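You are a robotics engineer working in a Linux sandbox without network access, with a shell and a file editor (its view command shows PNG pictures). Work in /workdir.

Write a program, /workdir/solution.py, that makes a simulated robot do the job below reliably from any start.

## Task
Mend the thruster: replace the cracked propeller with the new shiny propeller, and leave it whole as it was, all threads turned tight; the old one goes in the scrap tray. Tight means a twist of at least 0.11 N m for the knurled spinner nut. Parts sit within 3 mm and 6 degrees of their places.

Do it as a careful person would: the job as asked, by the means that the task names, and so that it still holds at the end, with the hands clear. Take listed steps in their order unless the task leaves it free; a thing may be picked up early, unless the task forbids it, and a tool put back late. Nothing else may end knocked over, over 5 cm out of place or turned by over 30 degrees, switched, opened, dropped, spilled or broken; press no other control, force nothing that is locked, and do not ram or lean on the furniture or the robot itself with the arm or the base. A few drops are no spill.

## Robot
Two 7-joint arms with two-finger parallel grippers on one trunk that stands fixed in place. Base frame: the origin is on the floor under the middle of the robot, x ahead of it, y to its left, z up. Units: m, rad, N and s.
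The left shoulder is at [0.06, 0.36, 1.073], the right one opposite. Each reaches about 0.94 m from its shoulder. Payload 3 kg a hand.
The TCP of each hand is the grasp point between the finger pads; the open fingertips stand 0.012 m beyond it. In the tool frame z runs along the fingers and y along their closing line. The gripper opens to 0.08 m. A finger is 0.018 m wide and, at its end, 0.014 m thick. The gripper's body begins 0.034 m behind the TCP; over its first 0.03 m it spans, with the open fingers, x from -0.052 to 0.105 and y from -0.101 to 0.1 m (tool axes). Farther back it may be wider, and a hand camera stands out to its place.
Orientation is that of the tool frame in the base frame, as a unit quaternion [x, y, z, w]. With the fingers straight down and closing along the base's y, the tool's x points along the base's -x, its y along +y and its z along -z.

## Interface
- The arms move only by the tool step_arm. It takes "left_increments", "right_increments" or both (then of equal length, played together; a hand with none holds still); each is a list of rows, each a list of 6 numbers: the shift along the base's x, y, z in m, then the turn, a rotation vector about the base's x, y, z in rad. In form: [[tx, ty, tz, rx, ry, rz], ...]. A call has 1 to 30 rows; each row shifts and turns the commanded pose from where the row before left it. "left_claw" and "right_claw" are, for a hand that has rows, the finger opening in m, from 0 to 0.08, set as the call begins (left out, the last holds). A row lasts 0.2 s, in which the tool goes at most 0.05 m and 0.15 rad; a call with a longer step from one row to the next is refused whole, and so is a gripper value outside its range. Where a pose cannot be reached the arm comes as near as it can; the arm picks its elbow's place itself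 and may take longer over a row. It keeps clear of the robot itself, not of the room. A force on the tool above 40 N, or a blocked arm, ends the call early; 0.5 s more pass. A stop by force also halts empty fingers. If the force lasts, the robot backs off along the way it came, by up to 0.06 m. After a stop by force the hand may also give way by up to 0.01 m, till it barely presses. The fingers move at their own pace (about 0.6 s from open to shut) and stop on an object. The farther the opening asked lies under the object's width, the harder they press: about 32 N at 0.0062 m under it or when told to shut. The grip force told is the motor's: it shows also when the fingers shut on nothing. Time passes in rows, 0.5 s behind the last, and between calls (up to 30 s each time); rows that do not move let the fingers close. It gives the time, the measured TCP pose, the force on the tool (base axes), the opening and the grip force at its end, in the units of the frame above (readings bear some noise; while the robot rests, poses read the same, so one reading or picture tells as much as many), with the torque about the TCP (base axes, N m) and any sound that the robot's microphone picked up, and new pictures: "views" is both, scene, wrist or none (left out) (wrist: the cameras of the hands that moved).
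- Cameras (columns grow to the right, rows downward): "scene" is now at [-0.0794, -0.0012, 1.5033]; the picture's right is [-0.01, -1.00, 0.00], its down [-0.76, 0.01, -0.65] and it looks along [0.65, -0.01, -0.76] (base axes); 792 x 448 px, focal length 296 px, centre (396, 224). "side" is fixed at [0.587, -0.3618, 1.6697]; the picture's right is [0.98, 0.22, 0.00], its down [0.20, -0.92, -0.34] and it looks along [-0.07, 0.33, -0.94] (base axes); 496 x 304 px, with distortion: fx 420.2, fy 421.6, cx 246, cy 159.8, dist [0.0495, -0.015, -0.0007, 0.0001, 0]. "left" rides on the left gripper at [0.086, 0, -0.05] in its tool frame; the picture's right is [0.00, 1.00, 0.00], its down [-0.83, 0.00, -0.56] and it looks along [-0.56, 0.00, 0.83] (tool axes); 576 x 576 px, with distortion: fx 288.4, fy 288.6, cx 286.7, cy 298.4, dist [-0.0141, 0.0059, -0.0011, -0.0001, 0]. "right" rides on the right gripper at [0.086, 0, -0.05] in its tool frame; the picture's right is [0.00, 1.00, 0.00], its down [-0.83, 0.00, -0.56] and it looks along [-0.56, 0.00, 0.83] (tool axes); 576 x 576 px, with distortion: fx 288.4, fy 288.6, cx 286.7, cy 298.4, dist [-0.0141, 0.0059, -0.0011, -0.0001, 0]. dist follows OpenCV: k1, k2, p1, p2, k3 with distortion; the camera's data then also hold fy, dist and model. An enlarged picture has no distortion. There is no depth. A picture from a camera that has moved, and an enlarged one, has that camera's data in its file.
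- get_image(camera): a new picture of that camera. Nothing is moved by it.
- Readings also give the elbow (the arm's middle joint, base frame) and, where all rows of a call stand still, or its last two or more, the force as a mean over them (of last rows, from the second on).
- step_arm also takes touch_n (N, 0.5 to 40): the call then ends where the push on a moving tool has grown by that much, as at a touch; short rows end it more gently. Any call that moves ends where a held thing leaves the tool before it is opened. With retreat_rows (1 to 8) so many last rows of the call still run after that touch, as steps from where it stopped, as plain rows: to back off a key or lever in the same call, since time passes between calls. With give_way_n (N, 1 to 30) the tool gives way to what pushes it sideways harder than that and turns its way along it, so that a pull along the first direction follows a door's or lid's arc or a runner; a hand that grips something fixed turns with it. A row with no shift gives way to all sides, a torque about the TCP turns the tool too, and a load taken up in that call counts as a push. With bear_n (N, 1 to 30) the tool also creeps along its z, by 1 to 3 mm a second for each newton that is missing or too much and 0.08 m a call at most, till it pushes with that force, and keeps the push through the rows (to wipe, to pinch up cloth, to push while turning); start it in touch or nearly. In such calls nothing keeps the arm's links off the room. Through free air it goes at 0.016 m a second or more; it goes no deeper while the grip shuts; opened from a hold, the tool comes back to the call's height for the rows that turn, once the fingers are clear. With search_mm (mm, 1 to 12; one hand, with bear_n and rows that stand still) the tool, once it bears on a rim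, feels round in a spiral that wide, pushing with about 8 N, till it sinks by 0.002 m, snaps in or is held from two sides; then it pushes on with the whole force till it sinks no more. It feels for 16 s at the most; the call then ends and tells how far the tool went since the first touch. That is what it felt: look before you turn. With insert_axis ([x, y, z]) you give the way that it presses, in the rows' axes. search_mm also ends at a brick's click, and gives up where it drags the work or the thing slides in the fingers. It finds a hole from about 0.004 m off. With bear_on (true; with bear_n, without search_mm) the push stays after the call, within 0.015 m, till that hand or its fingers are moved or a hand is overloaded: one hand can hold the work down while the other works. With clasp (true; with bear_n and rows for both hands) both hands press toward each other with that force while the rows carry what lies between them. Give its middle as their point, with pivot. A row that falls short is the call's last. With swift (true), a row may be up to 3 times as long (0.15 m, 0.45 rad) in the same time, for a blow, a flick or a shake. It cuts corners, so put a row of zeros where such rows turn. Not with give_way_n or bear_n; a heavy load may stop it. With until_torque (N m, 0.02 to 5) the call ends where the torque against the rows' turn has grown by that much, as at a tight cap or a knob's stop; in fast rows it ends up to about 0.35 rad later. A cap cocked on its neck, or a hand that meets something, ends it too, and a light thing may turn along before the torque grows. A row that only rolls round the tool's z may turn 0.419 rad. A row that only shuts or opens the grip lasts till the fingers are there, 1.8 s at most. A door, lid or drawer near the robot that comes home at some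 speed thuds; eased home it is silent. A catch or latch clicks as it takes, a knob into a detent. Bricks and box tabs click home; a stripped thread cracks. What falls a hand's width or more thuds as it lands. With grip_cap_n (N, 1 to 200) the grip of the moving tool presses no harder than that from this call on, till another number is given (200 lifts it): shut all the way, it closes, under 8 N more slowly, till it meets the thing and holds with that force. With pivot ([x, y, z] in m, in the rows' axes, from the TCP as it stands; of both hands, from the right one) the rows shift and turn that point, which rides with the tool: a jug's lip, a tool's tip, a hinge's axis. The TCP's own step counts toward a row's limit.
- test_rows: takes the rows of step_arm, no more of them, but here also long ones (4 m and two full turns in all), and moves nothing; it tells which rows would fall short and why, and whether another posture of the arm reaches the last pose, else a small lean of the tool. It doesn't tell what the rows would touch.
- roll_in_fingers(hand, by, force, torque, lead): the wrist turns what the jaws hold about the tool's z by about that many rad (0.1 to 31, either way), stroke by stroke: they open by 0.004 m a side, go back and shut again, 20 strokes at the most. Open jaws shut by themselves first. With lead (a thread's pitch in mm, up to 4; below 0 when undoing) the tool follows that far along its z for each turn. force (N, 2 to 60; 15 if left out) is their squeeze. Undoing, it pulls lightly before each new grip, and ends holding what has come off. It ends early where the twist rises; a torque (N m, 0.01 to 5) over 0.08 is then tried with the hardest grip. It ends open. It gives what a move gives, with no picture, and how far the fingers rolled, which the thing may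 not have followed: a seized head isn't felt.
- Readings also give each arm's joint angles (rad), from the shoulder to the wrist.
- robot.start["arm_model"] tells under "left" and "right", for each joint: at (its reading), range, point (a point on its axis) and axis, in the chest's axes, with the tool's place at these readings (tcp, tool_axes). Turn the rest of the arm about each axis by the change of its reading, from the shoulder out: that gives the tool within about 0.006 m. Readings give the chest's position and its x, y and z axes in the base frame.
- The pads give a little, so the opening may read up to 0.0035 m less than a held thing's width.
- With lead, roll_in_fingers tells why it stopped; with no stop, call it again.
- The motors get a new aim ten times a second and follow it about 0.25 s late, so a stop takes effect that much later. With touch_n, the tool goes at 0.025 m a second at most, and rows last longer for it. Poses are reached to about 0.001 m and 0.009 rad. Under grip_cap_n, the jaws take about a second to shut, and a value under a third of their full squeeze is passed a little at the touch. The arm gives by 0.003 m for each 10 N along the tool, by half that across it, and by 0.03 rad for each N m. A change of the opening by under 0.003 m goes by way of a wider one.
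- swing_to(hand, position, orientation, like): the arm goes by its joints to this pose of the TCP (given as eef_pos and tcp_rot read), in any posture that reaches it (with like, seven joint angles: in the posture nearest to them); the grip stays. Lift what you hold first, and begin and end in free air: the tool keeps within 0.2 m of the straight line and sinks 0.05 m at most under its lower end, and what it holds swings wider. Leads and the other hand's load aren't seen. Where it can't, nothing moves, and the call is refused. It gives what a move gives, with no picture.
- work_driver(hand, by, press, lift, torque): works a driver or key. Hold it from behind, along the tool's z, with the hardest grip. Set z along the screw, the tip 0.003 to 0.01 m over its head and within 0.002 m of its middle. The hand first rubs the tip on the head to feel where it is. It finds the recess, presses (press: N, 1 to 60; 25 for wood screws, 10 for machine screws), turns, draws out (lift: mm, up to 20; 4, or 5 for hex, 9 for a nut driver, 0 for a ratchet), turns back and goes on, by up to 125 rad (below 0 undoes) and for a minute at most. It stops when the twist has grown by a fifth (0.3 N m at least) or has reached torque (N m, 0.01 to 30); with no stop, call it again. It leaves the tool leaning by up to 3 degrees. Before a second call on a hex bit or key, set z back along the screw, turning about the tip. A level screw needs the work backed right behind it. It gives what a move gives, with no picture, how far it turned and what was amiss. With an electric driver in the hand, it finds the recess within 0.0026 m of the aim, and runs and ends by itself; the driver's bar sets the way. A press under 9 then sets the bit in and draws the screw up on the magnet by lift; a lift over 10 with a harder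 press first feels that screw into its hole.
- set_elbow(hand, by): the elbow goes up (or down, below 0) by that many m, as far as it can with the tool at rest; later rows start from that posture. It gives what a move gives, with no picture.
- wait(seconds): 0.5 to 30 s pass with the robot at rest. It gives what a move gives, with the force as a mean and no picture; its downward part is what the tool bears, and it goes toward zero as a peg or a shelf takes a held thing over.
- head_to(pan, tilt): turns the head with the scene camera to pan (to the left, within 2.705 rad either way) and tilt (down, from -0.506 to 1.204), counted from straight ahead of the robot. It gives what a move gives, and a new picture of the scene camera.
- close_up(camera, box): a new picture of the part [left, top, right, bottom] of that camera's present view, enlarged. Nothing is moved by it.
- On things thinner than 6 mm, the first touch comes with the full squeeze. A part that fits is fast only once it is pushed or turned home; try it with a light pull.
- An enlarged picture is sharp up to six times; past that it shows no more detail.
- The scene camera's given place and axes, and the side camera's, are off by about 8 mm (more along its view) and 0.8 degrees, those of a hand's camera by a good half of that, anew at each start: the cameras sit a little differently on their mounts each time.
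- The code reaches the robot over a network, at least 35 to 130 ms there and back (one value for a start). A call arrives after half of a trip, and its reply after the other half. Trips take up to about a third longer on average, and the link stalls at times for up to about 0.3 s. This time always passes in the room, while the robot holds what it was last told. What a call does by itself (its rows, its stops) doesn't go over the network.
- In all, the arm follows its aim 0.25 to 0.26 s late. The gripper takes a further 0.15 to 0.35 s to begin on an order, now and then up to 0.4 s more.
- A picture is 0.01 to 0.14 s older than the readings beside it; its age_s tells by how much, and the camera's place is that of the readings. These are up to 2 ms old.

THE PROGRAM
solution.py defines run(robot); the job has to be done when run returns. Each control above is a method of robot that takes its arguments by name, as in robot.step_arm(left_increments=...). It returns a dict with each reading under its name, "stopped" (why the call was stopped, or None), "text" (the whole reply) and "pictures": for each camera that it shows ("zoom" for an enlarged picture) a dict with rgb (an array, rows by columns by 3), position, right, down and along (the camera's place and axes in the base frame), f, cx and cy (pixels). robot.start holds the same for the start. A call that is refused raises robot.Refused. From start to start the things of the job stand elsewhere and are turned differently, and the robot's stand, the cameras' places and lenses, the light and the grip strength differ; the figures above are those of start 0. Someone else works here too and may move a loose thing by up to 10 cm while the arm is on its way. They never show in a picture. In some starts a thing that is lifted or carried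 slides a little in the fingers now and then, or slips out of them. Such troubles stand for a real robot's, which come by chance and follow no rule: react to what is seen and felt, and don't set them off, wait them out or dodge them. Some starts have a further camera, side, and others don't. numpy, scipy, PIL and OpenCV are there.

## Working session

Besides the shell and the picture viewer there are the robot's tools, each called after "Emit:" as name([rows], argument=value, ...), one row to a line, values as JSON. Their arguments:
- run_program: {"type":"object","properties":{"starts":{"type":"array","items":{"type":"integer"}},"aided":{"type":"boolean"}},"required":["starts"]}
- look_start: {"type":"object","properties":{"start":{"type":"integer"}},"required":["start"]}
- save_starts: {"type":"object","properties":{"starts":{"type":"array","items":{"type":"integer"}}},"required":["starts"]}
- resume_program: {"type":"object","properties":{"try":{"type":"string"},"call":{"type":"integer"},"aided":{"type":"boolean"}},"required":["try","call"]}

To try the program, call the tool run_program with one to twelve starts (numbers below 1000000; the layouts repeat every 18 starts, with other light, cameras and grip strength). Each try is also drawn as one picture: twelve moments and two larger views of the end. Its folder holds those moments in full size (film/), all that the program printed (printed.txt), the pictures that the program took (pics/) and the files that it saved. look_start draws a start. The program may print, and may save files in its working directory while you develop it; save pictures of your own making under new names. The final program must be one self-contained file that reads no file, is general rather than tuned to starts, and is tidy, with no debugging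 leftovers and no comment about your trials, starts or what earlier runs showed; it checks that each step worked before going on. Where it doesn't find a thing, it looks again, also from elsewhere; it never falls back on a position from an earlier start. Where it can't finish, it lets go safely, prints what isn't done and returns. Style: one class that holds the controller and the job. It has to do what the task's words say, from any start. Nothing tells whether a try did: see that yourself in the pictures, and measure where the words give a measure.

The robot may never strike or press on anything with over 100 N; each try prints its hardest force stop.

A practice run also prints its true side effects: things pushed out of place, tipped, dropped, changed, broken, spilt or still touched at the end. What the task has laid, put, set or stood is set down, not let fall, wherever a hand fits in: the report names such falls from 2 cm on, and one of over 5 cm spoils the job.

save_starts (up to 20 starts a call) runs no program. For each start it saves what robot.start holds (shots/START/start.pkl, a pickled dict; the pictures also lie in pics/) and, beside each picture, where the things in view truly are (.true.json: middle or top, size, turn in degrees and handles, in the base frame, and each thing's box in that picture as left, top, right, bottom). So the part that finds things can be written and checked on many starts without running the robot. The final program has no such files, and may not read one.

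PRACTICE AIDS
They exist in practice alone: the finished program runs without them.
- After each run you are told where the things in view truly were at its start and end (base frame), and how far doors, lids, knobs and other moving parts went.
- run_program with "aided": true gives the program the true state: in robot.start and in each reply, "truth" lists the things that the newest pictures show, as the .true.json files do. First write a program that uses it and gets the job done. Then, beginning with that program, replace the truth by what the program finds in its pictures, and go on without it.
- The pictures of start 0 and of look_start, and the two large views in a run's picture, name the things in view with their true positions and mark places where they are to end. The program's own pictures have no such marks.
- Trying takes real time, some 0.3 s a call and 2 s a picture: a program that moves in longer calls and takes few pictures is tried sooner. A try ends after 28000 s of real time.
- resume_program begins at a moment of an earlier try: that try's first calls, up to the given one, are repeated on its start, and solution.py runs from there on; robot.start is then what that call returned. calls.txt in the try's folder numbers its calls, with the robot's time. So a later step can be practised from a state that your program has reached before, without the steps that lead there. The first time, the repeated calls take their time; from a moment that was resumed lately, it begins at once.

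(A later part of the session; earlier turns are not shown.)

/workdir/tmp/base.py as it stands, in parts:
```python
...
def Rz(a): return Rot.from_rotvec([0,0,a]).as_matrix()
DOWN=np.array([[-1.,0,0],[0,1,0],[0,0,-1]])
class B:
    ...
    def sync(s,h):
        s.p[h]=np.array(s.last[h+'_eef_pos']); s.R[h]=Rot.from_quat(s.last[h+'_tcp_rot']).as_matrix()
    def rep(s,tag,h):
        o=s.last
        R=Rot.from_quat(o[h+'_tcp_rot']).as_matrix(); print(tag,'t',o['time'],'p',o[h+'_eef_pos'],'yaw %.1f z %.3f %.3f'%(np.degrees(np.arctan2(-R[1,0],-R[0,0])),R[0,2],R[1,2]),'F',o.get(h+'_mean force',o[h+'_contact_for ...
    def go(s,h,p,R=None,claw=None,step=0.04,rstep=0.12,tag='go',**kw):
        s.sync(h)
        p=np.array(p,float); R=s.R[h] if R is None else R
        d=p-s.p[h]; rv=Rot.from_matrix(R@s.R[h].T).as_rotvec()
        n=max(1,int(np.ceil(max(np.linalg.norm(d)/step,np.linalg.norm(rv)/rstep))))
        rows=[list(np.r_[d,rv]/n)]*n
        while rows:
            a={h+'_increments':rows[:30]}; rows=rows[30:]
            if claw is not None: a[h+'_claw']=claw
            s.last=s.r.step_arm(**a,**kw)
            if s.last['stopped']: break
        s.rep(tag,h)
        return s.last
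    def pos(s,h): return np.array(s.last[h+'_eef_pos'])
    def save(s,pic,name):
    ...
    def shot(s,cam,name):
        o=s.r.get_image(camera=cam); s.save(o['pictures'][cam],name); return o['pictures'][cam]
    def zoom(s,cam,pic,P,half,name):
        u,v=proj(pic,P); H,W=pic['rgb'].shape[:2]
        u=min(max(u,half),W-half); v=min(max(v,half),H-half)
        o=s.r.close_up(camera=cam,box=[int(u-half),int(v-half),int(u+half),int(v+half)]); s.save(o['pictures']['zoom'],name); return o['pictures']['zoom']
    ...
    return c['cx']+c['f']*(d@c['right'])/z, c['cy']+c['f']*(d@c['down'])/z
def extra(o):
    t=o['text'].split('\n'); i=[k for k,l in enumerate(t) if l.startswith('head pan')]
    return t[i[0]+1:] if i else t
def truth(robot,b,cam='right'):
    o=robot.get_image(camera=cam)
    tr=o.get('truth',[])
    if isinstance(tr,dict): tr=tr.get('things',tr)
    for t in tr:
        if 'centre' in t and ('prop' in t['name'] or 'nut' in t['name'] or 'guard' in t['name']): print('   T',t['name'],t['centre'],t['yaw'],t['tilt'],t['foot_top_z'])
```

View /workdir/tmp/m2.png

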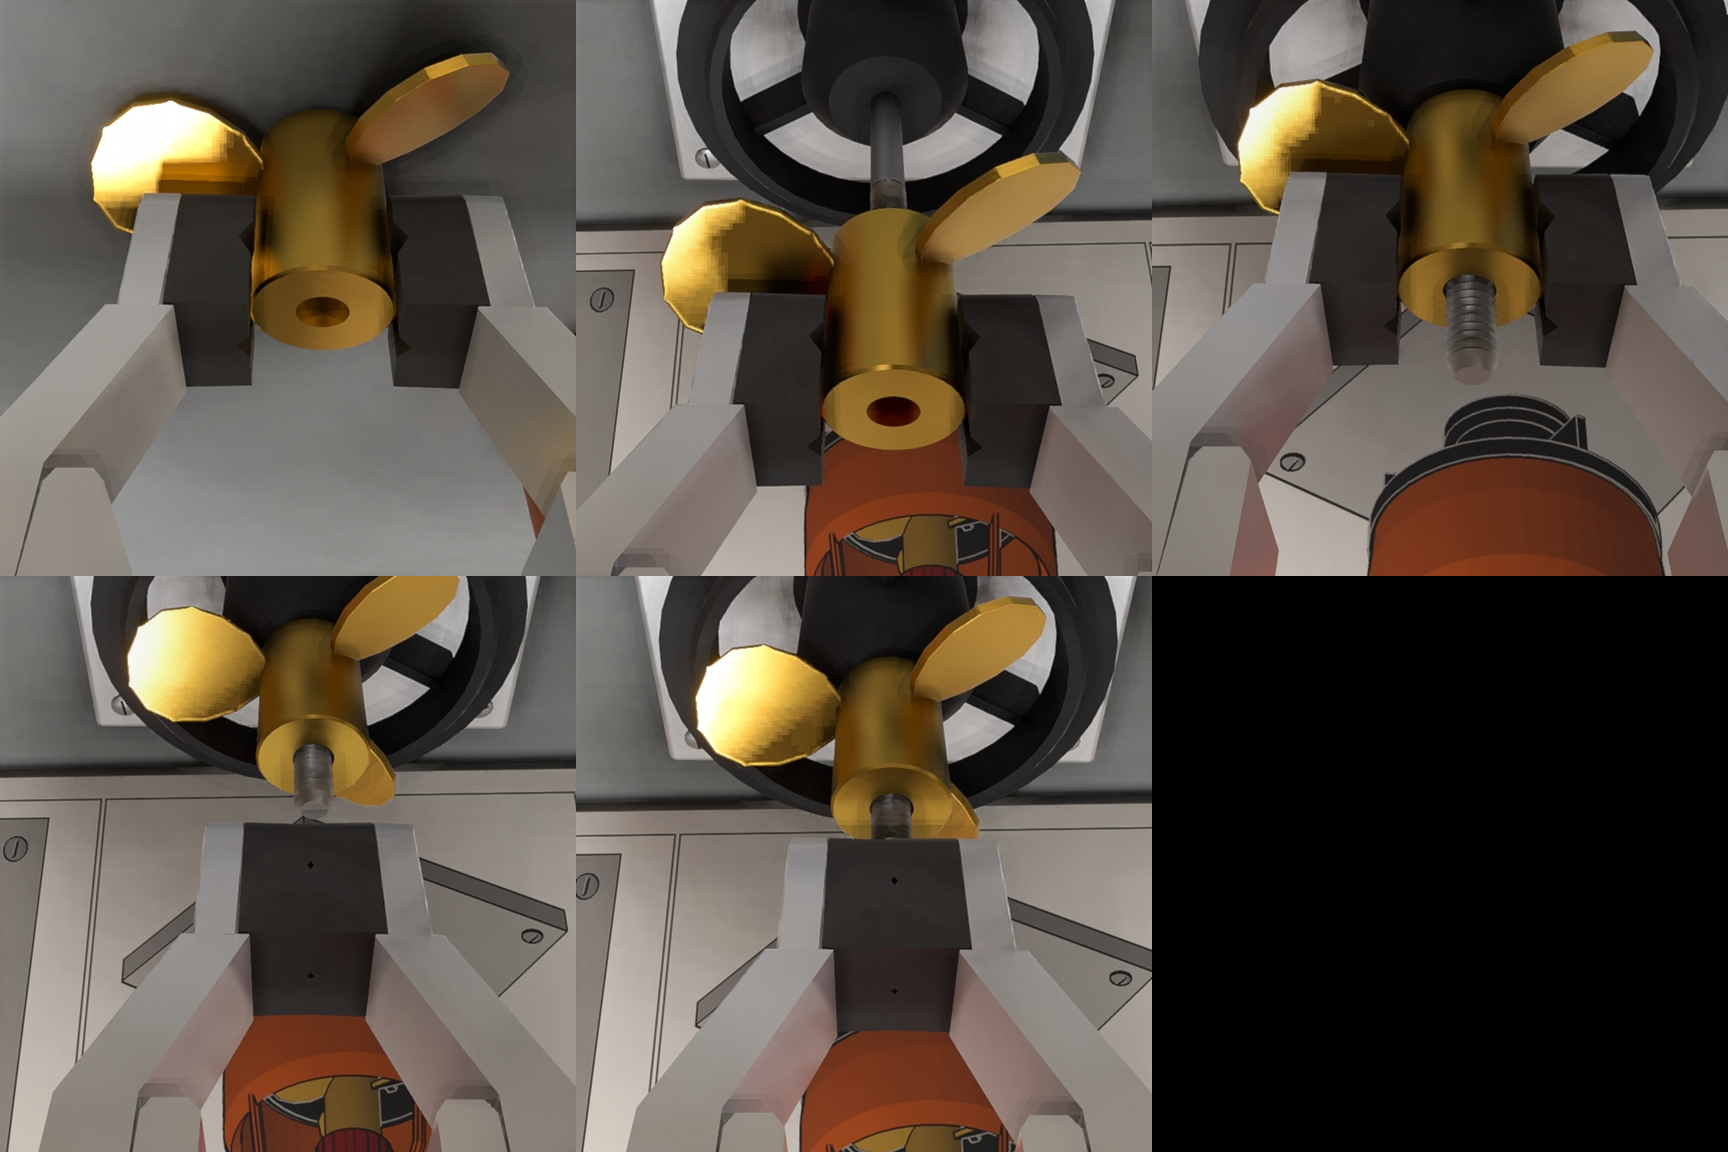

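```bash
cd /workdir; cat tmp/base.py > solution.py; cat >> solution.py <<'E'
def run(robot):
    b=B(robot); h='right'
    p0=b.pos(h).copy(); R0=b.R[h].copy(); cmd=p0.copy(); Rc=R0.copy()
    def mv(d,rv=(0,0,0),n=1,z=0):
        nonlocal cmd,Rc
        rows=[list(np.r_[d,rv]/n)]*n+[[0]*6]*z
        o=b.last=robot.step_arm(right_increments=rows)
        cmd=cmd+d; Rc=Rot.from_rotvec(rv).as_matrix()@Rc
        R=Rot.from_quat(o['right_tcp_rot']).as_matrix()
        print(np.round(np.array(d)*1000,1),np.round(rv,3),n,z,'t',o['time'],'err',np.round((b.pos(h)-cmd)*1000,1),np.round(Rot.from_matrix(R@Rc.T).as_rotvec()*1000))
    A=np.array
    mv(A([0.05,0.1,-0.1]),(0,0,.785),8)
    mv(A([0.,0,0])); mv(A([0.,0,0]),z=5)
    for i in range(3): mv(A([0,0,-0.03]),n=1)
    for i in range(3): mv(A([0,0,0.03]),n=6)
    for i in range(3): mv(A([0,0,-0.01]),n=5,z=2)
    for i in range(4): mv(A([0,0,-0.002]),n=1)
    for i in range(4): mv(A([0.0005,0,0]),n=1)
    for i in range(4): mv(A([-0.0005,0,0]),n=1)
    for i in range(4): mv(A([0,0.0003,0]),n=1)
    for i in range(4): mv(A([0,-0.0003,0]),n=1)
    for k in range(4):
        mv(A([0,0.02*(-1)**k,0.03*(-1)**k]),n=2)
        tgt=cmd.copy(); Rt=Rc.copy()
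        for i in range(3):
            R=Rot.from_quat(b.last['right_tcp_rot']).as_matrix()
            mv(tgt-b.pos(h),Rot.from_matrix(Rt@R.T).as_rotvec())
            R=Rot.from_quat(b.last['right_tcp_rot']).as_matrix()
            print('     to target',np.round((b.pos(h)-tgt)*1000,1),np.round(Rot.from_matrix(R@Rt.T).as_rotvec()*1000))
E
```

```text
(no output)
```

Emit:
run_program(starts=[0], aided=true)

```text
start 0: the program ran to its end; ended at 47 s after 48 calls; force stops 0; side effects: none; picture: runs/007_start0/film.png
truly, at the start (base frame, m): shiny propeller middle [0.722, -0.217, 0.753], turned 78.0 degrees; knurled spinner nut middle [0.636, 0.0, 0.825], turned -45.0 degrees; duct guard middle [0.636, 0.0, 0.823], turned -45.0 degrees; cracked propeller middle [0.641, -0.004, 0.801], turned -45.0 degrees; scrap tray top [0.462, 0.014, 0.744], turned -35.0 degrees; thruster leaflet middle [0.747, 0.131, 0.873], turned -43.0 degrees; scrap tray middle [0.462, 0.014, 0.752], turned -35.0 degrees
truly, at the end (base frame, m): shiny propeller middle [0.722, -0.217, 0.753], turned 78.0 degrees; knurled spinner nut middle [0.636, 0.0, 0.825], turned -45.0 degrees; duct guard middle [0.636, 0.0, 0.823], turned -45.0 degrees; cracked propeller middle [0.641, -0.004, 0.801], turned -45.0 degrees; scrap tray top [0.462, 0.014, 0.744], turned -35.0 degrees; thruster leaflet middle [0.747, 0.131, 0.873], turned -43.0 degrees; scrap tray middle [0.462, 0.014, 0.752], turned -35.0 degrees
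0.2 -0.1 -0.5] [ 3. -3. -4.]
[-0.5  0.   0. ] [0 0 0] 1 0 t 27.7 err [ 0.4 -0.  -0.5] [ 3. -3. -4.]
[0.  0.3 0. ] [0 0 0] 1 0 t 28.6 err [-0.8 -0.5 -0.5] [ 3. -3. -4.]
[0.  0.3 0. ] [0 0 0] 1 0 t 29.4 err [-0.4  0.2 -0.7] [ 3. -3. -4.]
[0.  0.3 0. ] [0 0 0] 1 0 t 30.1 err [-0.5 -0.2 -0.8] [ 3. -3. -4.]
[0.  0.3 0. ] [0 0 0] 1 0 t 30.9 err [-0.5 -0.5 -0.8] [ 3. -3. -4.]
[ 0.  -0.3  0. ] [0 0 0] 1 0 t 31.7 err [-0.5 -0.2 -0.8] [ 3. -3. -4.]
[ 0.  -0.3  0. ] [0 0 0] 1 0 t 32.5 err [-0.4  0.1 -0.8] [ 3. -3. -4.]
[ 0.  -0.3  0. ] [0 0 0] 1 0 t 33.3 err [-0.5  0.4 -0.8] [ 3. -3. -4.]
[ 0.  -0.3  0. ] [0 0 0] 1 0 t 34.1 err [-0.4 -0.   0.5] [ 3. -3. -4.]
[ 0. 20. 30.] [0 0 0] 2 0 t 35.0 err [-1.3 -0.8  0. ] [ 3. -3. -4.]
[ 1.3  0.8 -0. ] [-0.003  0.003  0.004] 1 0 t 35.8 err [-0.6 -0.4 -0.3] [-1.  2. -0.]
     to target [ 0.7  0.4 -0.3] [-4.  5.  4.]
[-0.7 -0.4  0.3] [ 0.004 -0.005 -0.004] 1 0 t 36.6 err [-0.4 -0.6 -0.3] [ 3. -3.  3.]
     to target [ 0.2 -0.2  0. ] [ 4. -5.  4.]
[-0.2  0.2 -0. ] [-0.004  0.005 -0.004] 1 0 t 37.4 err [-0.3 -0.8 -0.1] [-1.  2. -4.]
     to target [ 0.1 -0.2  0.2] [-4.  5. -7.]
[  0. -20. -30.] [0 0 0] 2 0 t 38.4 err [ 0.2 -0.   0.7] [ 0.  0. -2.]
[-0.2  0.  -0.7] [-0.    -0.     0.002] 1 0 t 39.1 err [ 0.3 -0.1  0.4] [ 0.  0. -4.]
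     to target [ 0.1 -0.1 -0.3] [ 0.  0. -2.]
[-0.1  0.1  0.3] [-0.    -0.     0.002] 1 0 t 39.9 err [-0.5 -0.1  0.1] [0. 0. 3.]
     to target [-0.8 -0.  -0.3] [0. 0. 7.]
[0.8 0.  0.3] [-0.    -0.    -0.007] 1 0 t 40.7 err [-0.4 -0.5 -0.2] [ 0.  0. -1.]
     to target [ 0.1 -0.4 -0.3] [-0. -0. -4.]
[ 0. 20. 30.] [0 0 0] 2 0 t 41.7 err [-0.5 -0.6 -0.3] [-1.  2.  1.]
[0.5 0.6 0.3] [ 0.001 -0.002 -0.001] 1 0 t 42.5 err [-0.3 -0.2 -0.5] [-1.  4.  2.]
     to target [ 0.2  0.4 -0.2] [-1.  2.  1.]
[-0.2 -0.4  0.2] [ 0.001 -0.002 -0.001] 1 0 t 43.2 err [-0.  -0.1 -0.4] [-1.  4.  1.]
     to target [0.3 0.1 0.1] [ 0.  0. -1.]
[-0.3 -0.1 -0.1] [-0.    -0.     0.001] 1 0 t 44.0 err [-0.9 -0.  -0.1] [-2.  6.  2.]
     to target [-0.9  0.1  0.3] [-1.  2.  1.]
[  0. -20. -30.] [0 0 0] 2 0 t 45.0 err [ 0.7 -0.1  1.1] [-4. -1.  0.]
[-0.7  0.1 -1.1] [ 0.004  0.001 -0.   ] 1 0 t 45.8 err [ 0.1 -0.3  0.7] [ 4. -3.  3.]
     to target [-0.6 -0.2 -0.4] [ 7. -1.  2.]
[0.6 0.2 0.4] [-0.007  0.001 -0.002] 1 0 t 46.6 err [ 0.7 -0.4  0.6] [-0. -4.  3.]
     to target [ 0.6 -0.1 -0.1] [-4. -1.  0.]
[-0.6  0.1  0.1] [ 0.004  0.001 -0.   ] 1 0 t 47.4 err [ 0.3 -0.5  0.3] [-4. -6.  3.]
     to target [-0.4 -0.1 -0.3] [-4. -1.  0.]
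```

```bash
cd /workdir/runs/007_start0; cat printed.txt | cut -c1-260
```

```text
[  50.  100. -100.] [0.    0.    0.785] 8 0 t 2.2 err [ 0.4 -0.3 -0.9] [ 1. -2.  1.]
[0. 0. 0.] [0 0 0] 1 0 t 2.9 err [ 0.2 -0.2 -0.6] [ 3. -3. -4.]
[0. 0. 0.] [0 0 0] 1 5 t 4.7 err [ 0.2 -0.2 -0.7] [ 3. -3. -4.]
[  0.   0. -30.] [0 0 0] 1 0 t 5.5 err [ 0.1  1.2 -0.7] [ 3. -3. -4.]
[  0.   0. -30.] [0 0 0] 1 0 t 6.3 err [-0.1  0.1  0.1] [ 3. -3. -4.]
[  0.   0. -30.] [0 0 0] 1 0 t 7.0 err [-1.8  1.2 -0.2] [ 3. -3. -1.]
[ 0.  0. 30.] [0 0 0] 6 0 t 8.8 err [-0.8  0.5  0.3] [ 3. -3. -4.]
[ 0.  0. 30.] [0 0 0] 6 0 t 10.6 err [-0.2 -0.5  0.4] [ 3. -3. -4.]
[ 0.  0. 30.] [0 0 0] 6 0 t 12.4 err [-0.5 -0.   0.3] [ 3. -3. -4.]
[  0.   0. -10.] [0 0 0] 5 2 t 14.4 err [-0.5 -0.1 -0.5] [ 3. -3. -4.]
[  0.   0. -10.] [0 0 0] 5 2 t 16.4 err [-0.3 -0.2 -0.1] [ 3. -3. -4.]
[  0.   0. -10.] [0 0 0] 5 2 t 18.3 err [-0.3 -0.3  0.2] [ 3. -3. -4.]
[ 0.  0. -2.] [0 0 0] 1 0 t 19.1 err [-1.3 -0.2 -0.6] [ 3. -3. -4.]
[ 0.  0. -2.] [0 0 0] 1 0 t 19.9 err [-0.7 -0.2 -0.2] [ 1. -2. -4.]
[ 0.  0. -2.] [0 0 0] 1 0 t 20.7 err [-0.9 -0.3 -0.5] [ 1. -2. -4.]
[ 0.  0. -2.] [0 0 0] 1 0 t 21.4 err [-0.3 -0.2 -0.6] [ 3. -3. -4.]
[0.5 0.  0. ] [0 0 0] 1 0 t 22.2 err [ 0.2 -0.1 -0.6] [ 3. -3. -4.]
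[0.5 0.  0. ] [0 0 0] 1 0 t 23.0 err [ 0.3 -0.1 -0.4] [ 3. -3. -4.]
[0.5 0.  0. ] [0 0 0] 1 0 t 23.8 err [-0.3 -0.1 -0.5] [ 3. -3. -4.]
[0.5 0.  0. ] [0 0 0] 1 0 t 24.6 err [-0.4  0.8 -0.4] [ 3. -3. -4.]
[-0.5  0.   0. ] [0 0 0] 1 0 t 25.4 err [ 0.1  0.8 -0.5] [ 3. -3. -4.]
[-0.5  0.   0. ] [0 0 0] 1 0 t 26.2 err [ 0.6  0.8 -0.5] [ 3. -3. -4.]
[-0.5  0.   0. ] [0 0 0] 1 0 t 27.0 err [-0.2 -0.1 -0.5] [ 3. -3. -4.]
[-0.5  0.   0. ] [0 0 0] 1 0 t 27.7 err [ 0.4 -0.  -0.5] [ 3. -3. -4.]
[0.  0.3 0. ] [0 0 0] 1 0 t 28.6 err [-0.8 -0.5 -0.5] [ 3. -3. -4.]
[0.  0.3 0. ] [0 0 0] 1 0 t 29.4 err [-0.4  0.2 -0.7] [ 3. -3. -4.]
[0.  0.3 0. ] [0 0 0] 1 0 t 30.1 err [-0.5 -0.2 -0.8] [ 3. -3. -4.]
[0.  0.3 0. ] [0 0 0] 1 0 t 30.9 err [-0.5 -0.5 -0.8] [ 3. -3. -4.]
[ 0.  -0.3  0. ] [0 0 0] 1 0 t 31.7 err [-0.5 -0.2 -0.8] [ 3. -3. -4.]
[ 0.  -0.3  0. ] [0 0 0] 1 0 t 32.5 err [-0.4  0.1 -0.8] [ 3. -3. -4.]
[ 0.  -0.3  0. ] [0 0 0] 1 0 t 33.3 err [-0.5  0.4 -0.8] [ 3. -3. -4.]
[ 0.  -0.3  0. ] [0 0 0] 1 0 t 34.1 err [-0.4 -0.   0.5] [ 3. -3. -4.]
[ 0. 20. 30.] [0 0 0] 2 0 t 35.0 err [-1.3 -0.8  0. ] [ 3. -3. -4.]
[ 1.3  0.8 -0. ] [-0.003  0.003  0.004] 1 0 t 35.8 err [-0.6 -0.4 -0.3] [-1.  2. -0.]
     to target [ 0.7  0.4 -0.3] [-4.  5.  4.]
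[-0.7 -0.4  0.3] [ 0.004 -0.005 -0.004] 1 0 t 36.6 err [-0.4 -0.6 -0.3] [ 3. -3.  3.]
     to target [ 0.2 -0.2  0. ] [ 4. -5.  4.]
[-0.2  0.2 -0. ] [-0.004  0.005 -0.004] 1 0 t 37.4 err [-0.3 -0.8 -0.1] [-1.  2. -4.]
     to target [ 0.1 -0.2  0.2] [-4.  5. -7.]
[  0. -20. -30.] [0 0 0] 2 0 t 38.4 err [ 0.2 -0.   0.7] [ 0.  0. -2.]
[-0.2  0.  -0.7] [-0.    -0.     0.002] 1 0 t 39.1 err [ 0.3 -0.1  0.4] [ 0.  0. -4.]
     to target [ 0.1 -0.1 -0.3] [ 0.  0. -2.]
[-0.1  0.1  0.3] [-0.    -0.     0.002] 1 0 t 39.9 err [-0.5 -0.1  0.1] [0. 0. 3.]
     to target [-0.8 -0.  -0.3] [0. 0. 7.]
[0.8 0.  0.3] [-0.    -0.    -0.007] 1 0 t 40.7 err [-0.4 -0.5 -0.2] [ 0.  0. -1.]
     to target [ 0.1 -0.4 -0.3] [-0. -0. -4.]
[ 0. 20. 30.] [0 0 0] 2 0 t 41.7 err [-0.5 -0.6 -0.3] [-1.  2.  1.]
[0.5 0.6 0.3] [ 0.001 -0.002 -0.001] 1 0 t 42.5 err [-0.3 -0.2 -0.5] [-1.  4.  2.]
     to target [ 0.2  0.4 -0.2] [-1.  2.  1.]
[-0.2 -0.4  0.2] [ 0.001 -0.002 -0.001] 1 0 t 43.2 err [-0.  -0.1 -0.4] [-1.  4.  1.]
     to target [0.3 0.1 0.1] [ 0.  0. -1.]
[-0.3 -0.1 -0.1] [-0.    -0.     0.001] 1 0 t 44.0 err [-0.9 -0.  -0.1] [-2.  6.  2.]
     to target [-0.9  0.1  0.3] [-1.  2.  1.]
[  0. -20. -30.] [0 0 0] 2 0 t 45.0 err [ 0.7 -0.1  1.1] [-4. -1.  0.]
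[-0.7  0.1 -1.1] [ 0.004  0.001 -0.   ] 1 0 t 45.8 err [ 0.1 -0.3  0.7] [ 4. -3.  3.]
     to target [-0.6 -0.2 -0.4] [ 7. -1.  2.]
[0.6 0.2 0.4] [-0.007  0.001 -0.002] 1 0 t 46.6 err [ 0.7 -0.4  0.6] [-0. -4.  3.]
     to target [ 0.6 -0.1 -0.1] [-4. -1.  0.]
[-0.6  0.1  0.1] [ 0.004  0.001 -0.   ] 1 0 t 47.4 err [ 0.3 -0.5  0.3] [-4. -6.  3.]
     to target [-0.4 -0.1 -0.3] [-4. -1.  0.]
```

```bash
cd /workdir; python3 - <<'E'
s=open('tmp/base.py').read()
s=s.replace("""        s.sync(h)
        p=np.array""","""        if h not in s.p: s.sync(h)
        p=np.array""")
s=s.replace("""            if s.last['stopped']: break
""","""            if s.last['stopped']: break
        if s.last['stopped']: s.sync(h)
        else: s.p[h]=p; s.R[h]=R
""")
s=s.replace("def extra(o):\n    t=o['text'].split('\\n')","def extra(o):\n    t=[l[:150] for l in o['text'].split('\\n')]")
open('tmp/base.py','w').write(s)
E
cat tmp/base.py > solution.py; cat >> solution.py <<'E'
def run(robot):
    b=B.__new__(B); b.r=robot; b.p={}; b.R={}; h='right'
    b.last=robot.wait(seconds=0.5)
    C=np.array([0.6364,0,0.0]); Z=np.array([0,0,1.])
    f=np.array([np.cos(np.pi/4),np.sin(np.pi/4),0]); side=np.array([-f[1],f[0],0])
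    R=Rz(np.radians(45))@DOWN
    b.go(h,C+Z*0.88,R)
    N=np.array([0.628,-0.209,0])
    b.go(h,N+Z*0.88,R,claw=0.05)
    b.go(h,N+Z*0.78,R)
    b.go(h,N+Z*0.755,R,step=0.005,touch_n=4)
    b.last=robot.step_arm(right_increments=[[0]*6]*3,right_claw=0.0); b.rep('grip',h)
    b.go(h,N+Z*0.88,R)
    b.go(h,C+Z*0.88,R)
    b.go(h,C+Z*0.845,R,step=0.005)
    p=b.shot(h,'d0'); b.zoom(h,p,C+Z*0.83,110,'d1')
    truth(robot,b)
    b.go(h,C+Z*0.828,R,step=0.001,touch_n=4)
    b.last=robot.wait(seconds=0.5); b.rep('wait',h)
    truth(robot,b)
    for i in range(4):
        o=b.last=robot.roll_in_fingers(hand=h,by=20,force=20,lead=1.0,torque=0.15); b.rep('roll',h)
        truth(robot,b)
        if o['stopped']: break
    p=b.shot(h,'e0'); b.zoom(h,p,C+Z*0.82,110,'e1')
E
```

```text
(no output)
```

Emit:
resume_program(try="006_start0", call=150, aided=true)

```text
start 0: the program ran to its end; ended at 535 s after 23 calls; force stops 0; side effects: none; picture: runs/008_start0/film.png
truly, at the start (base frame, m): shiny propeller middle [0.722, -0.217, 0.753], turned 78.0 degrees; knurled spinner nut middle [0.636, 0.0, 0.825], turned -45.0 degrees; duct guard middle [0.636, 0.0, 0.823], turned -45.0 degrees; cracked propeller middle [0.641, -0.004, 0.801], turned -45.0 degrees; scrap tray top [0.462, 0.014, 0.744], turned -35.0 degrees; thruster leaflet middle [0.747, 0.131, 0.873], turned -43.0 degrees; scrap tray middle [0.462, 0.014, 0.752], turned -35.0 degrees
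truly, at the end (base frame, m): shiny propeller middle [0.639, 0.005, 0.801], turned 66.0 degrees; knurled spinner nut middle [0.636, 0.0, 0.825], turned -60.0 degrees; duct guard middle [0.708, -0.114, 0.782], turned -45.0 degrees; cracked propeller middle [0.466, 0.011, 0.757], turned -41.0 degrees; scrap tray top [0.462, 0.014, 0.744], turned -35.0 degrees; thruster leaflet middle [0.747, 0.131, 0.873], turned -43.0 degrees; scrap tray middle [0.462, 0.014, 0.752], turned -35.0 degrees
 F [0.3, -0.4, -1.3] M [0.04, 0.05, 0.01] w 0.0217 g 31.7 j7 -0.12 []
go t 373.5 p [0.6369, 0.0001, 0.8451] yaw 45.0 z 0.008 0.006 F [-0.6, 0.5, -0.3] M [0.01, -0.02, 0.0] w 0.0217 g 32.0 j7 -0.11 []
   T shiny propeller [0.639, 0.005, 0.801] 66.0 0 [0.788, 0.814]
   T knurled spinner nut [0.637, 0.0, 0.842] -59.0 1 [0.83, 0.853]
   T duct guard [0.708, -0.114, 0.782] -45.0 0 [0.74, 0.825]
   T cracked propeller [0.466, 0.011, 0.757] -41.0 0 [0.744, 0.77]
go t 377.1 p [0.636, -0.0002, 0.8353] yaw 45.0 z 0.006 0.007 F [0.2, 0.2, -0.3] M [0.06, -0.01, 0.01] w 0.0214 g 32.6 j7 -0.108 ["stopped in row 12 (right hand): the force on the tool changed by as much as was asked; the commanded pose now lies on the row's line, as far along as "]
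wait t 378.2 p [0.636, -0.0002, 0.8354] yaw 45.2 z 0.005 0.004 F [0.1, 0.04, -0.03] M [0.06, 0.03, 0.03] w 0.0214 g 32.4 j7 -0.108 []
   T shiny propeller [0.639, 0.005, 0.801] 66.0 0 [0.788, 0.814]
   T knurled spinner nut [0.636, 0.0, 0.831] -60.0 0 [0.82, 0.842]
   T duct guard [0.708, -0.114, 0.782] -45.0 0 [0.74, 0.825]
   T cracked propeller [0.466, 0.011, 0.757] -41.0 0 [0.744, 0.77]
roll t 439.6 p [0.6362, -0.0, 0.8337] yaw -95.8 z 0.013 0.012 F [-0.12, -0.09, -0.14] M [0.01, 0.0, 0.03] w 0.0349 g 0.0 j7 2.086 ['fingers rolled: 18.151', 'strokes: 7']
   T shiny propeller [0.639, 0.005, 0.801] 66.0 0 [0.788, 0.814]
   T knurled spinner nut [0.636, 0.0, 0.828] -20.0 0 [0.817, 0.839]
   T duct guard [0.708, -0.114, 0.782] -45.0 0 [0.74, 0.825]
   T cracked propeller [0.466, 0.011, 0.757] -41.0 0 [0.744, 0.77]
roll t 500.9 p [0.6362, 0.0005, 0.8325] yaw -96.2 z 0.017 0.002 F [0.16, 0.38, 0.23] M [-0.01, -0.02, 0.01] w 0.0343 g 0.2 j7 2.077 ['fingers rolled: 15.708', 'strokes: 6']
   T shiny propeller [0.639, 0.005, 0.801] 66.0 0 [0.788, 0.814]
   T knurled spinner nut [0.636, 0.0, 0.826] 160.0 0 [0.815, 0.837]
   T duct guard [0.708, -0.114, 0.782] -45.0 0 [0.74, 0.825]
   T cracked propeller [0.466, 0.011, 0.757] -41.0 0 [0.744, 0.77]
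roll t 534.7 p [0.6362, 0.0003, 0.8327] yaw 103.3 z 0.012 0.009 F [0.2, 0.07, 0.01] M [-0.04, 0.01, -0.01] w 0.0338 g 0.0 j7 -1.033 ['fingers rolled: 3.648', 'strokes: 4', 'stopped: the twist at the wrist rose to the torque asked for']
   T shiny propeller [0.639, 0.005, 0.801] 66.0 0 [0.788, 0.814]
   T knurled spinner nut [0.636, 0.0, 0.825] -60.0 0 [0.814, 0.836]
   T duct guard [0.708, -0.114, 0.782] -45.0 0 [0.74, 0.825]
   T cracked propeller [0.466, 0.011, 0.757] -41.0 0 [0.744, 0.77]
```

```bash
cd /workdir/runs/008_start0; grep -v -e guard -e cracked printed.txt | cut -c1-300; tail -12 calls.txt
```

```text
go t 360.1 p [0.6364, -0.0008, 0.8797] yaw 45.0 z 0.008 0.006 F [-0.6, 0.9, -0.7] M [0.0, 0.0, 0.01] w 0.0 g 24.9 j7 -0.12 []
go t 362.6 p [0.6281, -0.2061, 0.8814] yaw 45.2 z 0.002 0.005 F [0.5, -0.3, -0.3] M [0.02, -0.01, -0.01] w 0.05 g 0.0 j7 -0.449 []
go t 364.6 p [0.6286, -0.2088, 0.7807] yaw 45.0 z 0.008 0.006 F [0.0, 0.3, 0.5] M [0.04, 0.02, 0.0] w 0.05 g 0.1 j7 -0.408 []
go t 366.4 p [0.6271, -0.2093, 0.755] yaw 45.0 z 0.007 0.005 F [-0.1, -0.6, -0.6] M [-0.01, -0.02, -0.01] w 0.05 g 0.0 j7 -0.4 []
grip t 368.1 p [0.627, -0.2092, 0.7549] yaw 45.0 z 0.007 0.005 F [0.08, -0.12, 0.04] M [0.0, -0.03, 0.01] w 0.0217 g 31.5 j7 -0.398 []
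go t 369.5 p [0.6275, -0.2085, 0.8793] yaw 45.0 z 0.007 0.005 F [0.7, -0.2, -0.1] M [0.02, 0.01, 0.0] w 0.0217 g 32.7 j7 -0.447 []
go t 371.3 p [0.6371, -0.0025, 0.8814] yaw 45.0 z 0.007 0.003 F [0.3, -0.4, -1.3] M [0.04, 0.05, 0.01] w 0.0217 g 31.7 j7 -0.12 []
go t 373.5 p [0.6369, 0.0001, 0.8451] yaw 45.0 z 0.008 0.006 F [-0.6, 0.5, -0.3] M [0.01, -0.02, 0.0] w 0.0217 g 32.0 j7 -0.11 []
   T shiny propeller [0.639, 0.005, 0.801] 66.0 0 [0.788, 0.814]
   T knurled spinner nut [0.637, 0.0, 0.842] -59.0 1 [0.83, 0.853]
go t 377.1 p [0.636, -0.0002, 0.8353] yaw 45.0 z 0.006 0.007 F [0.2, 0.2, -0.3] M [0.06, -0.01, 0.01] w 0.0214 g 32.6 j7 -0.108 ["stopped in row 12 (right hand): the force on the tool changed by as much as was asked; the commanded pose now lies on the row's line, as far along as "]
wait t 378.2 p [0.636, -0.0002, 0.8354] yaw 45.2 z 0.005 0.004 F [0.1, 0.04, -0.03] M [0.06, 0.03, 0.03] w 0.0214 g 32.4 j7 -0.108 []
   T shiny propeller [0.639, 0.005, 0.801] 66.0 0 [0.788, 0.814]
   T knurled spinner nut [0.636, 0.0, 0.831] -60.0 0 [0.82, 0.842]
roll t 439.6 p [0.6362, -0.0, 0.8337] yaw -95.8 z 0.013 0.012 F [-0.12, -0.09, -0.14] M [0.01, 0.0, 0.03] w 0.0349 g 0.0 j7 2.086 ['fingers rolled: 18.151', 'strokes: 7']
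   T shiny propeller [0.639, 0.005, 0.801] 66.0 0 [0.788, 0.814]
   T knurled spinner nut [0.636, 0.0, 0.828] -20.0 0 [0.817, 0.839]
roll t 500.9 p [0.6362, 0.0005, 0.8325] yaw -96.2 z 0.017 0.002 F [0.16, 0.38, 0.23] M [-0.01, -0.02, 0.01] w 0.0343 g 0.2 j7 2.077 ['fingers rolled: 15.708', 'strokes: 6']
   T shiny propeller [0.639, 0.005, 0.801] 66.0 0 [0.788, 0.814]
   T knurled spinner nut [0.636, 0.0, 0.826] 160.0 0 [0.815, 0.837]
roll t 534.7 p [0.6362, 0.0003, 0.8327] yaw 103.3 z 0.012 0.009 F [0.2, 0.07, 0.01] M [-0.04, 0.01, -0.01] w 0.0338 g 0.0 j7 -1.033 ['fingers rolled: 3.648', 'strokes: 4', 'stopped: the twist at the wrist rose to the torque asked for']
   T shiny propeller [0.639, 0.005, 0.801] 66.0 0 [0.788, 0.814]
   T knurled spinner nut [0.636, 0.0, 0.825] -60.0 0 [0.814, 0.836]
162 374.1 s get_image
163 377.1 s step_arm
164 378.2 s wait
165 378.3 s get_image
166 439.6 s roll_in_fingers
167 439.7 s get_image
168 500.9 s roll_in_fingers
169 501.0 s get_image
170 534.7 s roll_in_fingers
171 534.8 s get_image
172 534.9 s get_image
173 535.1 s close_up
```

```bash
cd /workdir; cat tmp/base.py > solution.py; cat >> solution.py <<'E'
def run(robot):
    b=B.__new__(B); b.r=robot; b.p={}; b.R={}; h='right'
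    b.last=robot.wait(seconds=0.5)
    print(str(b.last.get('truth'))[:600])
    C=np.array([0.6364,0,0.0]); Z=np.array([0,0,1.])
    R=Rz(np.radians(45))@DOWN
    def tq(n=10):
        m=[robot.wait(seconds=0.5)['right_moment'][2] for i in range(n)]
        return round(np.mean(m),3),round(np.std(m),3)
    def nut():
        return [(t['centre'],t['yaw']) for t in b.last['truth'] if 'nut' in t['name'] or 'shiny' in t['name']]
    b.go(h,C+Z*0.828,Rz(np.radians(90))@DOWN)
    print('free',tq())
    b.last=robot.step_arm(right_increments=[[0]*6]*3,right_claw=0.0); b.rep('grip',h)
    print('gripped',tq())
    for i in range(7):
        b.last=robot.step_arm(right_increments=[[0,0,0,0,0,-0.01]]*2); b.rep('turn',h); print(tq(5),nut())
    b.last=robot.step_arm(right_increments=[[0]*6]*3,right_claw=0.05); b.rep('open',h); b.sync(h)
    b.go(h,C+Z*0.90,R)
    G=np.array([0.708,-0.1137,0])
    b.go(h,G+Z*0.90,R)
    truth(robot,b)
    b.go(h,G+Z*0.84,R)
    b.go(h,G+Z*0.82,R,step=0.005,touch_n=4)
    b.last=robot.step_arm(right_increments=[[0]*6]*3,right_claw=0.0); b.rep('grip',h)
    b.go(h,G+Z*0.93,R)
    b.go(h,C+Z*0.93,R)
    b.go(h,C+Z*0.875,R,step=0.01)
    truth(robot,b)
    for z in (0.868,0.865,0.863,0.862,0.861,0.860,0.859,0.858,0.857,0.856,0.855):
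        b.go(h,C+Z*z,R,step=0.002)
        b.last=robot.wait(seconds=0.5); b.rep('wait',h)
        print([(t['centre'],t['yaw'],t['tilt']) for t in b.last['truth'] if 'guard' in t['name']])
    b.last=robot.step_arm(right_increments=[[0]*6]*3,right_claw=0.05); b.rep('open',h)
    b.go(h,C+Z*0.95,R)
    truth(robot,b)
E
```

```text
(no output)
```

Emit:
resume_program(try="008_start0", call=173, aided=true)

```text
start 0: the program ran to its end; ended at 645 s after 101 calls; force stops 0; side effects: none; picture: runs/009_start0/film.png
truly, at the start (base frame, m): shiny propeller middle [0.722, -0.217, 0.753], turned 78.0 degrees; knurled spinner nut middle [0.636, 0.0, 0.825], turned -45.0 degrees; duct guard middle [0.636, 0.0, 0.823], turned -45.0 degrees; cracked propeller middle [0.641, -0.004, 0.801], turned -45.0 degrees; scrap tray top [0.462, 0.014, 0.744], turned -35.0 degrees; thruster leaflet middle [0.747, 0.131, 0.873], turned -43.0 degrees; scrap tray middle [0.462, 0.014, 0.752], turned -35.0 degrees
truly, at the end (base frame, m): shiny propeller middle [0.639, 0.005, 0.801], turned 66.0 degrees; knurled spinner nut middle [0.636, 0.0, 0.825], turned -58.0 degrees; duct guard middle [0.636, 0.0, 0.823], turned -45.0 degrees; cracked propeller middle [0.466, 0.011, 0.757], turned -41.0 degrees; scrap tray top [0.462, 0.014, 0.744], turned -35.0 degrees; thruster leaflet middle [0.747, 0.131, 0.873], turned -43.0 degrees; scrap tray middle [0.462, 0.014, 0.752], turned -35.0 degrees
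.05, -0.05, 0.03] w 0.0244 g 31.9 j7 -0.126 []
wait t 630.1 p [0.6358, 0.0006, 0.8608] yaw 45.2 z 0.002 0.001 F [0.3, -0.2, 1.75] M [0.01, 0.0, 0.0] w 0.0244 g 32.3 j7 -0.126 []
[([0.636, 0.001, 0.824], -45.0, 0)]
go t 630.9 p [0.6358, 0.0001, 0.8602] yaw 45.2 z 0.002 0.001 F [2.5, 0.2, 1.2] M [0.01, 0.0, 0.02] w 0.0244 g 31.8 j7 -0.126 ['heard: snap']
wait t 632.0 p [0.636, 0.0, 0.86] yaw 45.2 z 0.002 0.001 F [4.17, -0.39, 0.2] M [-0.03, 0.01, 0.03] w 0.0244 g 31.4 j7 -0.126 []
[([0.636, 0.0, 0.823], -45.0, 0)]
go t 632.7 p [0.636, 0.0, 0.86] yaw 45.2 z 0.002 0.001 F [0.8, -2.4, 4.3] M [-0.02, 0.04, -0.02] w 0.0244 g 31.6 j7 -0.126 []
wait t 633.8 p [0.636, 0.0, 0.86] yaw 45.2 z 0.002 0.001 F [1.56, -2.36, 4.08] M [0.0, 0.01, -0.01] w 0.0244 g 31.5 j7 -0.126 []
[([0.636, 0.0, 0.823], -45.0, 0)]
go t 634.6 p [0.636, 0.0, 0.86] yaw 45.2 z 0.004 0.002 F [2.1, -0.5, 5.5] M [-0.04, 0.01, -0.01] w 0.0244 g 32.1 j7 -0.127 []
wait t 635.7 p [0.636, 0.0, 0.8599] yaw 45.2 z 0.004 0.002 F [1.69, -1.05, 5.47] M [-0.01, 0.02, 0.0] w 0.0244 g 32.2 j7 -0.127 []
[([0.636, 0.0, 0.823], -45.0, 0)]
go t 636.5 p [0.636, 0.0, 0.8599] yaw 45.2 z 0.004 0.002 F [2.2, -0.8, 4.5] M [-0.01, 0.02, 0.0] w 0.0244 g 32.4 j7 -0.127 []
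wait t 637.5 p [0.636, 0.0, 0.8599] yaw 45.2 z 0.004 0.002 F [1.73, -1.0, 5.53] M [0.04, 0.01, 0.02] w 0.0244 g 32.2 j7 -0.127 []
[([0.636, 0.0, 0.823], -45.0, 0)]
go t 638.3 p [0.6361, 0.0, 0.8599] yaw 45.2 z 0.004 0.002 F [0.8, -1.0, 7.9] M [-0.01, 0.0, -0.01] w 0.0244 g 31.8 j7 -0.127 []
wait t 639.4 p [0.6361, 0.0, 0.8599] yaw 45.2 z 0.006 0.002 F [0.91, -1.06, 7.39] M [0.01, -0.01, -0.01] w 0.0244 g 32.2 j7 -0.127 []
[([0.636, 0.0, 0.823], -45.0, 0)]
go t 640.2 p [0.6361, 0.0, 0.8599] yaw 45.2 z 0.006 0.002 F [-2.5, -1.9, 10.4] M [-0.01, 0.03, -0.03] w 0.0244 g 32.0 j7 -0.127 []
wait t 641.3 p [0.6361, 0.0, 0.8599] yaw 45.2 z 0.006 0.002 F [-2.88, -2.87, 9.71] M [-0.01, 0.01, -0.02] w 0.0244 g 32.4 j7 -0.127 []
[([0.636, 0.0, 0.823], -45.0, 0)]
open t 643.3 p [0.6361, 0.0, 0.8599] yaw 45.2 z 0.004 0.002 F [0.27, 0.05, 0.13] M [0.03, 0.0, 0.0] w 0.0494 g 0.1 j7 -0.127 []
go t 644.4 p [0.6359, 0.0001, 0.9486] yaw 45.1 z 0.004 0.002 F [-0.4, -0.3, -0.9] M [0.02, 0.0, 0.01] w 0.0494 g 0.1 j7 -0.147 []
   T shiny propeller [0.639, 0.005, 0.801] 66.0 0 [0.788, 0.814]
   T knurled spinner nut [0.636, 0.0, 0.825] -58.0 0 [0.814, 0.836]
   T duct guard [0.636, 0.0, 0.823] -45.0 0 [0.78, 0.865]
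   T cracked propeller [0.466, 0.011, 0.757] -41.0 0 [0.744, 0.77]
```

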